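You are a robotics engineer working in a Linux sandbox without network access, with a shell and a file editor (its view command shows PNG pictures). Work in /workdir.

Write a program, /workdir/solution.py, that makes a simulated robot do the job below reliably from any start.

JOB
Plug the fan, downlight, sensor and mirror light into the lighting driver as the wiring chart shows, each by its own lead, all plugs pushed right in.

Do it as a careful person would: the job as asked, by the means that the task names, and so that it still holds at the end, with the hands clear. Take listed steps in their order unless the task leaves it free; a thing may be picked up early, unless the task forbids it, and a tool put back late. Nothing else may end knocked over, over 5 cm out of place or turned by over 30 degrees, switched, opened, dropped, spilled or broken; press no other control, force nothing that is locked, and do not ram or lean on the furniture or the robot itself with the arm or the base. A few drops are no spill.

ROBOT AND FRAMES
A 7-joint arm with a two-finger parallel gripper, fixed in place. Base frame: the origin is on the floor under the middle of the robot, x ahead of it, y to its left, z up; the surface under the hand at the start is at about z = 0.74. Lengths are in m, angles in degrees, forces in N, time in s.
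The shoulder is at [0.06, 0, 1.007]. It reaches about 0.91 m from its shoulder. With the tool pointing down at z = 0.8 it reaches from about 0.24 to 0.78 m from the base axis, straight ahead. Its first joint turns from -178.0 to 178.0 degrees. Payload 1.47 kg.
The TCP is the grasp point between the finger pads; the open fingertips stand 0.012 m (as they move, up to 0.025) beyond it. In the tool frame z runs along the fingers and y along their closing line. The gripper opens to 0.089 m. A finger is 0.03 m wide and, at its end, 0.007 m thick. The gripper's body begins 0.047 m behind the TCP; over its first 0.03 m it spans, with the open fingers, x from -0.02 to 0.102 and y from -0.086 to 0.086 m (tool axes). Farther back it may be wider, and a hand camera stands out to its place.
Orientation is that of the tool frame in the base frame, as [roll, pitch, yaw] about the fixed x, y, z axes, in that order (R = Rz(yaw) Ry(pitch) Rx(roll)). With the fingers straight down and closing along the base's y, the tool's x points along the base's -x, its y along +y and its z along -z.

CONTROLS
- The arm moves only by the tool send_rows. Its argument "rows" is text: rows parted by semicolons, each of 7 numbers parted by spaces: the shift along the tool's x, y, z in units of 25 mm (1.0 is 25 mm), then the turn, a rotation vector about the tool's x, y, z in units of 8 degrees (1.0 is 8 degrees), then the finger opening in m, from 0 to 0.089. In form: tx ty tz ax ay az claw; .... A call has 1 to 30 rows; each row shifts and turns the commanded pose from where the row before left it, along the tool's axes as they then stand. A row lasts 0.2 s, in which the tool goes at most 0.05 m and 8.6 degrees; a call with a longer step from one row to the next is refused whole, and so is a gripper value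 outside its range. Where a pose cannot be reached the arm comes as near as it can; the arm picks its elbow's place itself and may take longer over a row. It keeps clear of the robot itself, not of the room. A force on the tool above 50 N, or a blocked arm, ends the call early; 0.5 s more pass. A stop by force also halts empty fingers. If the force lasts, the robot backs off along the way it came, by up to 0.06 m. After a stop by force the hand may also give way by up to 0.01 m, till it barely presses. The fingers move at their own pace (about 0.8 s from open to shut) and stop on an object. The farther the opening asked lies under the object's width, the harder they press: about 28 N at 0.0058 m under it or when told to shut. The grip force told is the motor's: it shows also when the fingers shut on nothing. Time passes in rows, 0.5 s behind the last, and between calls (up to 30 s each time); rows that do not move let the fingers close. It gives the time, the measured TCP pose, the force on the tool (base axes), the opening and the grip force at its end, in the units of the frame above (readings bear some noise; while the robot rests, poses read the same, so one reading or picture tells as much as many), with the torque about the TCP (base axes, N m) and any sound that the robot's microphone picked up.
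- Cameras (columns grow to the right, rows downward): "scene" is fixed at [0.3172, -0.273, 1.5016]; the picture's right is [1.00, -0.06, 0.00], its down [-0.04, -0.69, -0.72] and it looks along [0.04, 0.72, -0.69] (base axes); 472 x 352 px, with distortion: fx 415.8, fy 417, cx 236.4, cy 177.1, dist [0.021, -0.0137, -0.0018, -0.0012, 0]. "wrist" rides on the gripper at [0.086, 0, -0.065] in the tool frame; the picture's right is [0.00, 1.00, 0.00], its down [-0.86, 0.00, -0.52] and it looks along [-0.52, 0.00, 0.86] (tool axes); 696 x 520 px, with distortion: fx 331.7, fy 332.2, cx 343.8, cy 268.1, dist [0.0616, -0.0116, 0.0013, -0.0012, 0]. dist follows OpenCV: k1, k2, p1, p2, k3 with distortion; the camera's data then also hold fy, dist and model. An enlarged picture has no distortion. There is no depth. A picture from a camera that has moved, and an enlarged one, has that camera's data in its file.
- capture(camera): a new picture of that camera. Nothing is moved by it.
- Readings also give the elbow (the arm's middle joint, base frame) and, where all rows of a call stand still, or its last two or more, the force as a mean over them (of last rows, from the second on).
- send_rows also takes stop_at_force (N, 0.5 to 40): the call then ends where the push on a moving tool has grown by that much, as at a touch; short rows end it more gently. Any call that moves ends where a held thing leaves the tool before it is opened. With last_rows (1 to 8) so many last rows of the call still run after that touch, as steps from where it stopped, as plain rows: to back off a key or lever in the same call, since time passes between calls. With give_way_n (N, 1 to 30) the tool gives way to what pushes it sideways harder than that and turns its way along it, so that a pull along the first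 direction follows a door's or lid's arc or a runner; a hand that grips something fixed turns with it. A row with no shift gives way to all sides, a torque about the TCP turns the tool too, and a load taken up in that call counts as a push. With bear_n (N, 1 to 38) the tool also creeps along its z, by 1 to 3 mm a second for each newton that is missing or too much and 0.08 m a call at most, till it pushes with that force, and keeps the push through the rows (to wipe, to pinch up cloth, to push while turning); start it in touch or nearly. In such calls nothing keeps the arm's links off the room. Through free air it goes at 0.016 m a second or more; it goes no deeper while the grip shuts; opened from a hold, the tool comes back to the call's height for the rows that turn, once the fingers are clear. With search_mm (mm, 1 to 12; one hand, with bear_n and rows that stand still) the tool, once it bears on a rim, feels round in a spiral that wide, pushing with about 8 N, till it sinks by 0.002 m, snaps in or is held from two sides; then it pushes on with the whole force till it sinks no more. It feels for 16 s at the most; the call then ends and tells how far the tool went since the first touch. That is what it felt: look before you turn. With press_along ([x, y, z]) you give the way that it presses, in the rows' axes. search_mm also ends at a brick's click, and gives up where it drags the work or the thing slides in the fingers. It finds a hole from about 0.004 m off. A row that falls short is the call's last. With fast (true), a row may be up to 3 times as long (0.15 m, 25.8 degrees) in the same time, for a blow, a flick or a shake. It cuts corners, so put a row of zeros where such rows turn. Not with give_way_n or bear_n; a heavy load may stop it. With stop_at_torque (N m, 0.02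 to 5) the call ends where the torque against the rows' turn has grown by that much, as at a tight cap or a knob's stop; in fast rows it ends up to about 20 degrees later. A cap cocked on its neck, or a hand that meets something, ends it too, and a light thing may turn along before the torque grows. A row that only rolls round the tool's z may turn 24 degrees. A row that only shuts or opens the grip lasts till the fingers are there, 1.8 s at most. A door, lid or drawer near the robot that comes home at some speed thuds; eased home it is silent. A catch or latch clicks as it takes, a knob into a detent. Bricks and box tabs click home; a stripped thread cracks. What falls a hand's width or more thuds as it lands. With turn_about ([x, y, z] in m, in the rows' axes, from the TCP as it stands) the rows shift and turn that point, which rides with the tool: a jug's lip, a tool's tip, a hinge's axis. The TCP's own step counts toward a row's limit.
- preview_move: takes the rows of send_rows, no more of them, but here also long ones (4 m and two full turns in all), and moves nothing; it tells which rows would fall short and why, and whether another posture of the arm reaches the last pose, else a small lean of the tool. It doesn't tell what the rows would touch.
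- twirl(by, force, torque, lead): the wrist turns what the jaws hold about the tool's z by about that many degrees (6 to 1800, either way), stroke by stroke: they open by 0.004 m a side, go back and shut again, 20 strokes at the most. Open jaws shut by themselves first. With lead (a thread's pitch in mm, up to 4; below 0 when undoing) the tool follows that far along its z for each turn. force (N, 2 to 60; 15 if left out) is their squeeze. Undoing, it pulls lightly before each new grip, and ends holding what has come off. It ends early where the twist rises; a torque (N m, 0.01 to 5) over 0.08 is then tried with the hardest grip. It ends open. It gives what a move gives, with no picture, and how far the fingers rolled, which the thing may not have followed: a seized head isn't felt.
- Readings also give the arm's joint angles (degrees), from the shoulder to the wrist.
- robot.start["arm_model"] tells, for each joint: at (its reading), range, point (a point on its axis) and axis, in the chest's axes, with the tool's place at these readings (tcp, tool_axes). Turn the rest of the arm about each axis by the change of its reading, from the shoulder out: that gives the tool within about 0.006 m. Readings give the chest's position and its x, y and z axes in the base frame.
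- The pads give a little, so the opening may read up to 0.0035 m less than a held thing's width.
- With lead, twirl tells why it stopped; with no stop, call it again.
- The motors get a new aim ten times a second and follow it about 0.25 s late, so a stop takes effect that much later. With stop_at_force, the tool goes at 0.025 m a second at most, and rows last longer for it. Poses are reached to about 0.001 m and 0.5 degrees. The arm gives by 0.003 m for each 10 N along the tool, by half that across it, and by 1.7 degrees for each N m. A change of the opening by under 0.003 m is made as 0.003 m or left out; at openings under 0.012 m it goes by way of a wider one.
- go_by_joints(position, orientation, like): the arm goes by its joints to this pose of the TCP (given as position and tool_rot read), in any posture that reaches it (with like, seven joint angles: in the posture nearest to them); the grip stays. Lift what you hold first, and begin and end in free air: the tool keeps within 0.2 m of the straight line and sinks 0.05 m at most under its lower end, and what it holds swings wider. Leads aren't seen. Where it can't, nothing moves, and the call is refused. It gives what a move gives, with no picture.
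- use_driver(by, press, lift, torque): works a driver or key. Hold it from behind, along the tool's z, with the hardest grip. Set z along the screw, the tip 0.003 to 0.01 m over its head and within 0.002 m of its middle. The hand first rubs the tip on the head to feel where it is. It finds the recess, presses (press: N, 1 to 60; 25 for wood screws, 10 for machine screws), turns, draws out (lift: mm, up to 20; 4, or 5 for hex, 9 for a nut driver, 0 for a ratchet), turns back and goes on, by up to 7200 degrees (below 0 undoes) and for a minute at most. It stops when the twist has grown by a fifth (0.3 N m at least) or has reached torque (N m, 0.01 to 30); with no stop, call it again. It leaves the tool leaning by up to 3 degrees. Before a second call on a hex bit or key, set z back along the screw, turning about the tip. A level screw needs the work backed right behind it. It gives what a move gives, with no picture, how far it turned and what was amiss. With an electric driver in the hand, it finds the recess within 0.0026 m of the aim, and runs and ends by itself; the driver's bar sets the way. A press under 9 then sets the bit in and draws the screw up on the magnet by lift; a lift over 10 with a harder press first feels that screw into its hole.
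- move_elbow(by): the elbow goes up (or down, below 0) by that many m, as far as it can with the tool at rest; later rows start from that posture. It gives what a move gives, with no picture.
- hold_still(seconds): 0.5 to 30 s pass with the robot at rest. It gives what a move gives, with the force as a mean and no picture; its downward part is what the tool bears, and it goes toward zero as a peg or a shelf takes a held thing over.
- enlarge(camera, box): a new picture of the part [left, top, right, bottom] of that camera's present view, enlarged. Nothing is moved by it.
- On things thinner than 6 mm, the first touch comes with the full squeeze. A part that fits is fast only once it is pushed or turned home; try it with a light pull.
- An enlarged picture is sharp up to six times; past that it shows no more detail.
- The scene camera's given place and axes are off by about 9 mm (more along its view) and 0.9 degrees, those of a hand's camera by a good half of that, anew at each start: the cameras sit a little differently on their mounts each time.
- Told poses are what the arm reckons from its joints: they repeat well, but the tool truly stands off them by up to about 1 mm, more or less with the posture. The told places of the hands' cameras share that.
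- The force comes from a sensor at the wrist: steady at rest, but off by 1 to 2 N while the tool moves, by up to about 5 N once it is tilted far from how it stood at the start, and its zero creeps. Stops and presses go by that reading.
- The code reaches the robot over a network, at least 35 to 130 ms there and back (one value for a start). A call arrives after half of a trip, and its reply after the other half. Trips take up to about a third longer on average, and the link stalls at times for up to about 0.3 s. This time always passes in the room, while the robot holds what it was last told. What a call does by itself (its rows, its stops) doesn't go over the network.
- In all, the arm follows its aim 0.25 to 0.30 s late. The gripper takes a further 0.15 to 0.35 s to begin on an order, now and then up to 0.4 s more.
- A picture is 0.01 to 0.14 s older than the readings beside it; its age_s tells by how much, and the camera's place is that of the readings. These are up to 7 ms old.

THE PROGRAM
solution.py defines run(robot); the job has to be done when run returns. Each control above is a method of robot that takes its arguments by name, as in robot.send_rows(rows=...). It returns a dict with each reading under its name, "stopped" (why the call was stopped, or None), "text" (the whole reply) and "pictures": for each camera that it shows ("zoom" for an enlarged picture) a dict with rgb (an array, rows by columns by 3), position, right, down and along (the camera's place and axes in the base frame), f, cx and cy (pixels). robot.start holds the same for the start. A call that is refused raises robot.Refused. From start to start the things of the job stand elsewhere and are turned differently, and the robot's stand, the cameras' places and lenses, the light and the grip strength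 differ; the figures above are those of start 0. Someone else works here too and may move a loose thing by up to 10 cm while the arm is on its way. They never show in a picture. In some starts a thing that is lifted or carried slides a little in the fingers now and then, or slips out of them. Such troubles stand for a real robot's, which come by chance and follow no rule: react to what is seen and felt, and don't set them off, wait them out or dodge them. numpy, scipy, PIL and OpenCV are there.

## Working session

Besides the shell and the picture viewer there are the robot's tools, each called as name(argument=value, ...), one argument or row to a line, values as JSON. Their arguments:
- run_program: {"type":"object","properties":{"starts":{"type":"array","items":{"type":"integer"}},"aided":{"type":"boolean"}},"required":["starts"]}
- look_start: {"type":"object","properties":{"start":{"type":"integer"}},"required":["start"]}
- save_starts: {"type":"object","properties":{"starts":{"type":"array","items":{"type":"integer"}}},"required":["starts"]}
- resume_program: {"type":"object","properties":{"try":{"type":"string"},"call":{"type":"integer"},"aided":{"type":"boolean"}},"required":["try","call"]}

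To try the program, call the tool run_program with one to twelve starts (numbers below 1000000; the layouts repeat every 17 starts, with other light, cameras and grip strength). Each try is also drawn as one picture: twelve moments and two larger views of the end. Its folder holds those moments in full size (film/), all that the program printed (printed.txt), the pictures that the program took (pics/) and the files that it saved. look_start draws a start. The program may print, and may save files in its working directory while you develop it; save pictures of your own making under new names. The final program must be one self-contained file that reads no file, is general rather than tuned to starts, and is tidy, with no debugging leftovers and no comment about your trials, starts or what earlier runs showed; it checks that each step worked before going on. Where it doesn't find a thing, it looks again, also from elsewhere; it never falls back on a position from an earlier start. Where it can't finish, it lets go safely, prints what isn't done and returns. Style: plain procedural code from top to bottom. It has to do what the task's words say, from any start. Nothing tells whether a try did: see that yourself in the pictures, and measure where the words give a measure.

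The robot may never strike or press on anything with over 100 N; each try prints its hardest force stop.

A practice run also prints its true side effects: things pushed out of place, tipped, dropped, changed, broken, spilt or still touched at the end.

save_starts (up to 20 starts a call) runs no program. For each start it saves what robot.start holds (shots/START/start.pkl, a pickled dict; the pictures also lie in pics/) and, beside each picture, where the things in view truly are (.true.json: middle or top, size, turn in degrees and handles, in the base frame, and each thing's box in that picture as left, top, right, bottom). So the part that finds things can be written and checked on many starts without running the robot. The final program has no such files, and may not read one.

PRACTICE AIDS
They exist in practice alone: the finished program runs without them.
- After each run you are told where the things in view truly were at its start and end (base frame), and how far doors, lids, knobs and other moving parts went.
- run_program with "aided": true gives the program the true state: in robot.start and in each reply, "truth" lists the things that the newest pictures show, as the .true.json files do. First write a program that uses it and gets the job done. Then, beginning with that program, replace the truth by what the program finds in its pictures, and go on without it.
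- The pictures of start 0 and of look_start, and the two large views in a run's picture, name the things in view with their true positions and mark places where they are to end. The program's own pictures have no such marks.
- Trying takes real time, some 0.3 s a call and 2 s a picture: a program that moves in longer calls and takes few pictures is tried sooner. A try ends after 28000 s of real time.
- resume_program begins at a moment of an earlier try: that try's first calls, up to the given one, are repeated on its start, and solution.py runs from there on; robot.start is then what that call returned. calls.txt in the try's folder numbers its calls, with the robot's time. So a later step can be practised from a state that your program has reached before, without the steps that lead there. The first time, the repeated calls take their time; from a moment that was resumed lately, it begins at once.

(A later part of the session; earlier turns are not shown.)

```bash
cd /workdir; cat src/70_act.py src/80_plan.py src/90_run.py; cat dev/common.py dev/build.sh
```

```text
# ---------------------------------------------------------------- handling the plugs

def rise(job):
    """Go straight up, if the tool is too low to travel."""
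    position = tool_pose(job)[0]
    if position[2] < TRAVEL_HEIGHT:
        move(job, [position[0], position[1], TRAVEL_HEIGHT])


def let_go(job, opening=AJAR):
    """Open the fingers and draw them back along their own length."""
    set_claw(job, opening)
    position, angles = tool_pose(job)
    move(job, position - 0.05 * tool_axes(*angles)[:, 2], step=0.01, stop_at_force=SNAG_FORCE)
    rise(job)
    job["claw"] = AJAR


def reach_for(job, grip):
    """Bring the hand over a grip."""
    position, angles = hover(grip)
    job["claw"] = grip["opening"]
    return move(job, [position[0], position[1], TRAVEL_HEIGHT], angles) and move(job, position, angles)


def close_on(job, grip, least, most):
    """Lower the hand gently into a grip and shut it. Unless it then holds something of that width, it lets go again."""
    move(job, grip["position"] - 0.04 * tool_axes(*grip["angles"])[:, 2], grip["angles"], step=0.02)
    move(job, grip["position"], grip["angles"], step=0.004, stop_at_force=TOUCH_FORCE)
    short = np.linalg.norm(tool_pose(job)[0] - grip["position"])
    held = short < np.clip(grip["beyond"] + 0.001, 0.002, 0.0045) and least < set_claw(job, 0.0) < most
    say("   grip", held, "short", round(short * 1000, 1), "width", job["reading"]["grip_width"], job["reading"]["grasp_force"])
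    if not held:
        let_go(job, grip["opening"])
    return held


def pick_up(job, plug, grip):
    """Grip the plug, provided that it still lies where it was measured."""
    if reach_for(job, grip):
        view = look(job)
        edge = edge_distances(job, view, plug["colour"], plug["at"])
        misses = ndimage.map_coordinates(edge, outline(view, plug["at"], plug["angles"]).T[::-1], order=1, mode="nearest")
        note(job, "hover", views=[view["told"]], plug=plug, share=np.mean(np.abs(misses) < 1.5))
        if np.mean(np.abs(misses) < 1.5) > 0.45 and close_on(job, grip, 0.012, 0.0165):
            grip["position"], grip["angles"] = tool_pose(job)
            return True
        say("   not picked, share", np.mean(np.abs(misses) < 1.5))
    rise(job)
    return False


def haul(job, position, angles=None):
    """Move with a lead in the hand, stopping if it catches or slips out."""
    return move(job, position, angles, step=0.02, stop_at_force=SNAG_FORCE)


def carry(job, position, angles):
    """Take the held plug up, over and down to a pose."""
    start = tool_pose(job)[0]
    return (haul(job, [start[0], start[1], CARRY_HEIGHT])
            and haul(job, [min(start[0], -0.06), start[1], CARRY_HEIGHT])
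            and haul(job, [min(position[0], -0.06), position[1], CARRY_HEIGHT], angles)
            and haul(job, position, angles))


def lay_down(job, height):
    """Lower what the hand holds till it touches or the TCP is at that height, and let go."""
    position, angles = tool_pose(job)
    for x in np.arange(position[0], position[0] - 0.1, -0.02):
        if job["reading"]["grip_width"] > 0.001 and clear_of_boxes(([x, *position[1:]], angles), ([x, position[1], height], angles)):
            haul(job, [x, *position[1:]])
            move(job, [*tool_pose(job)[0][:2], height], step=0.004, stop_at_force=TOUCH_FORCE)
            break
    let_go(job)


def press(job, force, rows, **options):
    """Bear on the socket with that force."""
    ahead = [float(part) for part in tool_axes(*tool_pose(job)[1])[0]]
    send(job, [[0, 0, 0, 0, 0, 0, job["claw"]]] * rows, bear_n=force, press_along=ahead, **options)
    say("   press", force, options, (tool_pose(job)[0] - job["seated"]) * 1000, job["heard"], job["reading"]["grip_width"])


def push_home(job, position, angles):
    """Push the held plug into its socket, feeling for the hole if need be. Tells whether it snapped in."""
    job["heard"] = ""
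    job["seated"] = position
    move(job, position + [0.004, 0, 0], angles, step=0.001, stop_at_force=5)
    say("   touch", (tool_pose(job)[0] - position) * 1000)
    for search in (0, 4, 7):
        if "snap" in job["heard"] and search or job["reading"]["grip_width"] < 0.01:
            break
        if search:
            press(job, 20, 3, search_mm=search)
        press(job, PUSH_FORCE + search, 8)
        press(job, 1, 6)
    off = tool_pose(job)[0] - position
    return "snap" in job["heard"] and "pop" not in job["heard"] and np.linalg.norm(off[1:]) < 0.012


def plug_in(job, plug, grip, socket):
    """Pick the plug up and put it into the socket; if it won't go in, lay it down again."""
    if not pick_up(job, plug, grip):
        return
    position, angles = seated_pose(plug, grip, socket, grip["socket_roll"])
    table_level = grip["position"][2] - plug["at"][2] + PLUG_HALF[2]
    if (plug["at"] + plug_axes(plug["angles"])[:, 0] * (PLUG_HALF[0] + PIN_LENGTH))[0] > -0.002:
        haul(job, grip["position"] - level(plug["angles"][0]) * 0.015)
    if carry(job, position - [0.03, 0, 0], angles) and haul(job, position - [0.018, 0, 0], angles):
        note(job, "hand", views=[look(job, box=[250, 270, 440, 470])["told"]], plug=plug, grip=dict(grip), pose=tool_pose(job))
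        if push_home(job, position, angles):
            socket["plugged"] = True
            let_go(job)
            return
        move(job, tool_pose(job)[0] - [0.03, 0, 0], step=0.003, stop_at_force=25)
        laying = where_to_lay(job, {**plug, "angles": np.zeros(3), "at": seat(socket)}, {**grip, "position": position, "angles": angles})
        if laying is not None:
            carry(job, laying[0] + [0, 0, 0.02], laying[1])
    lay_down(job, table_level)


def shift_plug(job, plug, points):
    """Take a plug that can't be gripped well, by any part of its body, and lay it in the open. Tells whether it tried."""
    choices = grip_choices((0, 15, -15), (0, 10, -10, 20, -20, 28, -28), (0.004, -0.005, 0.013, -0.014, 0.022, -0.023),
                           (AJAR, 0.019), (0.001, 0.0048))
    postures = {}
    for grip in clear_grips(job, plug, other_than(plug, points), choices, -0.002):
        postures.setdefault((grip["turn"], grip["lean"], grip["roll"]), grip)
    for grip in list(postures.values())[:6]:
        laying = can_carry(job, grip, *hover(grip)) and where_to_lay(job, plug, grip)
        if laying:
            say("   shift", grip_text(grip), "to", laying[0] * 1000, laying[1])
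            if pick_up(job, plug, grip):
                slid = grip["position"] - level(plug["angles"][0]) * np.sign(grip["back"]) * 0.035 + [0, 0, 0.003]
                if abs(grip["back"]) > 0.01 and clear_of_boxes((grip["position"], grip["angles"]), (slid, grip["angles"])):
                    haul(job, slid)
                carry(job, laying[0] + [0, 0, 0.02], laying[1])
                lay_down(job, laying[0][2])
            return True
    return False


def first_hold(job, points, colour, source, skip):
    """The first place on the cable, past that distance from the source, where it can be gripped, and the grips for it."""
    choices = grip_choices((0, 10, -10), (0,), (0.0,), (0.02, 0.015), (-0.002,))
    for hold, obstacles in cable_holds(points, colour, source):
        if hold["distance"] >= skip and hold["at"][0] > TABLE_FRONT + 0.005:
            grips = clear_grips(job, hold, obstacles, choices, 0.0005)
            if grips:
                return hold, grips
    return None, []


def drag_plug(job, colour, spot, skip):
    """Take the cable next to a plug and drag the plug into the open. Tells whether it tried."""
    rough, _ = first_hold(job, mapped_points(job) - [0, 0, 0.004, 0], colour, spot, skip)
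    if rough is None:
        return False
    views, _ = look_closely(job, rough["at"])
    points = lead_points(job, views, rough["at"], 0.06)
    hold, grips = first_hold(job, points, colour, rough["at"] + level(rough["angles"][0]) * 0.02, 0.012)
    note(job, "cable", views=[v["told"] for v in views], at=rough["at"], colour=colour, plug=None, points=points)
    say("   drag", rough["at"] * 1000, rough["distance"], hold and hold["at"] * 1000, len(grips))
    if hold is None:
        return False
    hold["distance"] += rough["distance"] - 0.02
    for grip in grips[:6]:
        laying = can_carry(job, grip, *hover(grip)) and where_to_drag(job, colour, spot, hold, grip)
        if laying:
            say("   drag", grip_text(grip), "to", laying[0] * 1000, laying[1])
            if reach_for(job, grip) and close_on(job, grip, 0.001, 0.01):
                lift = np.array([0, 0, DRAG_LIFT])
                if haul(job, grip["position"] + lift):
                    haul(job, laying[0] + lift, laying[1])
                lay_down(job, laying[0][2])
            rise(job)
            return True
    return False
# ---------------------------------------------------------------- what to do next

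def empty_sockets(job, colour):
    return [socket for socket in job["wiring"][colour] if not socket["plugged"]]


def loose_plugs(job, colour):
    """Where the map shows that lead's loose plugs, the one farthest from the boxes first."""
    spots = [middle for middle, _ in plugs_on_map(*job["map"], colour)]
    spots.sort(key=lambda spot: spot[0] < TABLE_FRONT - 0.01)
    return sorted(spots[:len(empty_sockets(job, colour))], key=lambda spot: spot[0])


def hindrance(job, colour):
    """How much this lead, once it is plugged in, would lie over the other leads' loose plugs."""
    left, right = (socket["at"][:2] for socket in job["wiring"][colour])
    bend = (left + right) / 2 - [np.sqrt(max(LEAD_LENGTH ** 2 - np.sum((left - right) ** 2), 0)) / 2, 0]
    course = np.concatenate([np.linspace(end, bend, 40) for end in (left, right)])
    spots = [spot for other in job["wiring"] if other != colour for spot in loose_plugs(job, other)]
    return sum(np.exp(-(np.linalg.norm(course - spot[:2], axis=1).min() / 0.035) ** 2 + spot[0] / 0.12) for spot in spots)


def next_lead(job):
    """The lead to work on: one that is half done, else the least hindering; leads that keep failing wait their turn."""
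    colours = [colour for colour in job["wiring"] if empty_sockets(job, colour)]
    return min(colours, default=None,
               key=lambda colour: (len(job["tries"][colour]) // 6, len(empty_sockets(job, colour)), hindrance(job, colour)))


def socket_for(job, colour, spot, spots, middle):
    """The socket for the plug at the spot, chosen so that the lead's two legs won't cross."""
    sockets = sorted(empty_sockets(job, colour), key=lambda socket: -socket["at"][1])
    others = [other for other in spots if other is not spot]
    if len(sockets) == 2 and others:
        return sockets[int(np.cross(others[0] - spot, middle - spot)[2] > 0)]
    return min(sockets, key=lambda socket: np.linalg.norm(socket["at"] - spot))


def work_on(job, colour):
    """Do one thing for a lead: plug in one of its plugs, or else bring one to where it can be gripped."""
    points = mapped_points(job)
    cable = points[points[:, 3] == colour, :3]
    middle = cable.mean(0) if len(cable) else np.zeros(3)
    spots = [seat(socket) for socket in empty_sockets(job, colour) if socket["doubted"]] or loose_plugs(job, colour)
    tries, awkward = job["tries"][colour], []
    for spot in spots:
        failures = sum(np.linalg.norm(spot - earlier) < 0.02 for earlier in tries)
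        views, enlarged = look_closely(job, spot)
        plug, near = measure_plug(job, views, enlarged, colour, spot), lead_points(job, views, spot, 0.06)
        note(job, "close", views=[v["told"] for v in views], enlarged=[v["told"] for v in enlarged], at=spot, colour=colour, plug=plug, points=near)
        socket = socket_for(job, colour, spot, spots, middle)
        say(NAMES[colour], "t", job["reading"]["time_s"], spot * 1000, "->", round(socket["at"][1], 3), "failures", failures)
        if socket["doubted"]:
            socket["doubted"], socket["plugged"] = False, plug is not None and np.linalg.norm(plug["at"] - spot) < 0.003
            if plug is None or socket["plugged"]:
                return
        if plug is not None:
            outward = bearing(plug["at"] - middle)
            plug["angles"][0] = outward + wrap(plug["angles"][0] - outward)
            grip = failures < 2 and grip_for_plugging(job, plug, near, socket)
            if grip:
                say("   plug in", plug["angles"], grip_text(grip))
                tries.append(spot)
                plug_in(job, plug, grip, socket)
                return
        awkward.append((spot, plug, near, failures))
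    for spot, plug, near, failures in awkward:
        if plug is not None and failures < 3 and shift_plug(job, plug, near):
            tries.append(spot)
            return
    lost = [cable[cable[:, 0].argmax() if len(tries) % 3 == 2 else cable[:, 0].argmin()]] if len(cable) else []
    for spot in spots or lost:
        failures = sum(np.linalg.norm(spot - earlier) < 0.02 for earlier in tries)
        tries.append(spot)
        if drag_plug(job, colour, spot, 0.04 + 0.025 * (failures % 4)):
            return
    tries.append(middle)
def run(robot):
    picture = robot.start["pictures"]["wrist"]
    tool = Rotation.from_euler("xyz", robot.start["tool_rot"], degrees=True).as_matrix()
    job = {"robot": robot, "reading": robot.start, "heard": "", "claw": AJAR, "frame": BASE_FRAME, "mount": np.zeros(6),
           "eye": np.subtract(picture["position"], robot.start["position"]) @ tool, "sockets": [],
           "tries": {colour: [] for colour in NAMES}}
    if not survey(job):
        print("Not done: the driver and the eight sockets weren't found, so nothing is plugged in.")
        return
    job["wiring"] = read_chart(job)
    if job["wiring"] is None:
        print("Not done: the wiring chart couldn't be read, so nothing is plugged in.")
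        return
    look_over_table(job)
    for _ in range(MOST_STEPS):
        colour = next_lead(job)
        if colour is None:
            print("All eight plugs are in, as the chart shows.")
            return
        work_on(job, colour)
        look_over_table(job)
    for colour in job["wiring"]:
        for socket in empty_sockets(job, colour):
            print(f"Not done: the {NAMES[colour]} lead isn't plugged into {'the driver' if socket['is_port'] else 'its fitting'}.")
import pickle, time, traceback
LOG=[]; TXT=open('log.txt','w')
np.set_printoptions(precision=3,suppress=True,linewidth=200)
def note(job,kind,**k):
    e=dict(kind=kind,frame=job['frame'],mount=job['mount'],table_colour=job.get('table_colour'),plugged=[s['at'] for s in job['sockets'] if s.get('plugged')],time=job['reading']['time_s'],**k)
    for key in ('views','enlarged'):
        if key in e: e[key]=[{**p,'rgb':cv2.imencode('.png',np.asarray(p['rgb']))[1]} for p in e[key]]
    LOG.append(e)
def say(*a): print(*[np.round(x,1) if isinstance(x,np.ndarray) else round(float(x),4) if isinstance(x,float) else x for x in a],file=TXT,flush=True)
def say_move(job,position,angles,options):
    p,a=tool_pose(job); r=job['reading']
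    if options.get('stop_at_force') in (4,5): return
    if r['stopped'] or np.linalg.norm(p-position)>0.004 or np.abs(a-angles).max()>3:
        say('   MOVE t',r['time_s'],np.array(position)*1000,np.array(angles,float),'got',p*1000,a,np.array(r['contact_force']),r['grip_width'],np.array(r['joint angles']),r['text'].split('\n')[-1][:110],r.get('heard',''))
def grip_text(g): return ' '.join(f"{q}={g[q]*(1000 if q in ('back','opening','beyond','floor') else 1):.3g}" for q in ('turn','lean','roll','back','opening','floor','socket_roll','beyond','touch') if q in g)
real_run=run
def run(robot):
    t=time.time()
    try: real_run(robot)
    except Exception: say(traceback.format_exc()); print(traceback.format_exc()[-300:])
    finally: pickle.dump(LOG,open('log.pkl','wb')); say('real',round(time.time()-t),'maps',sum(e['kind']=='map' for e in LOG))
#!/bin/bash
cd /workdir; python3 - "$@" <<'PY'
import glob,sys
parts=[open(f).read().strip('\n') for f in sorted(glob.glob('src/*.py'))+sys.argv[1:]]
open('solution.py','w').write('\n\n\n'.join(parts)+'\n')
PY
python3 -m py_compile solution.py
```

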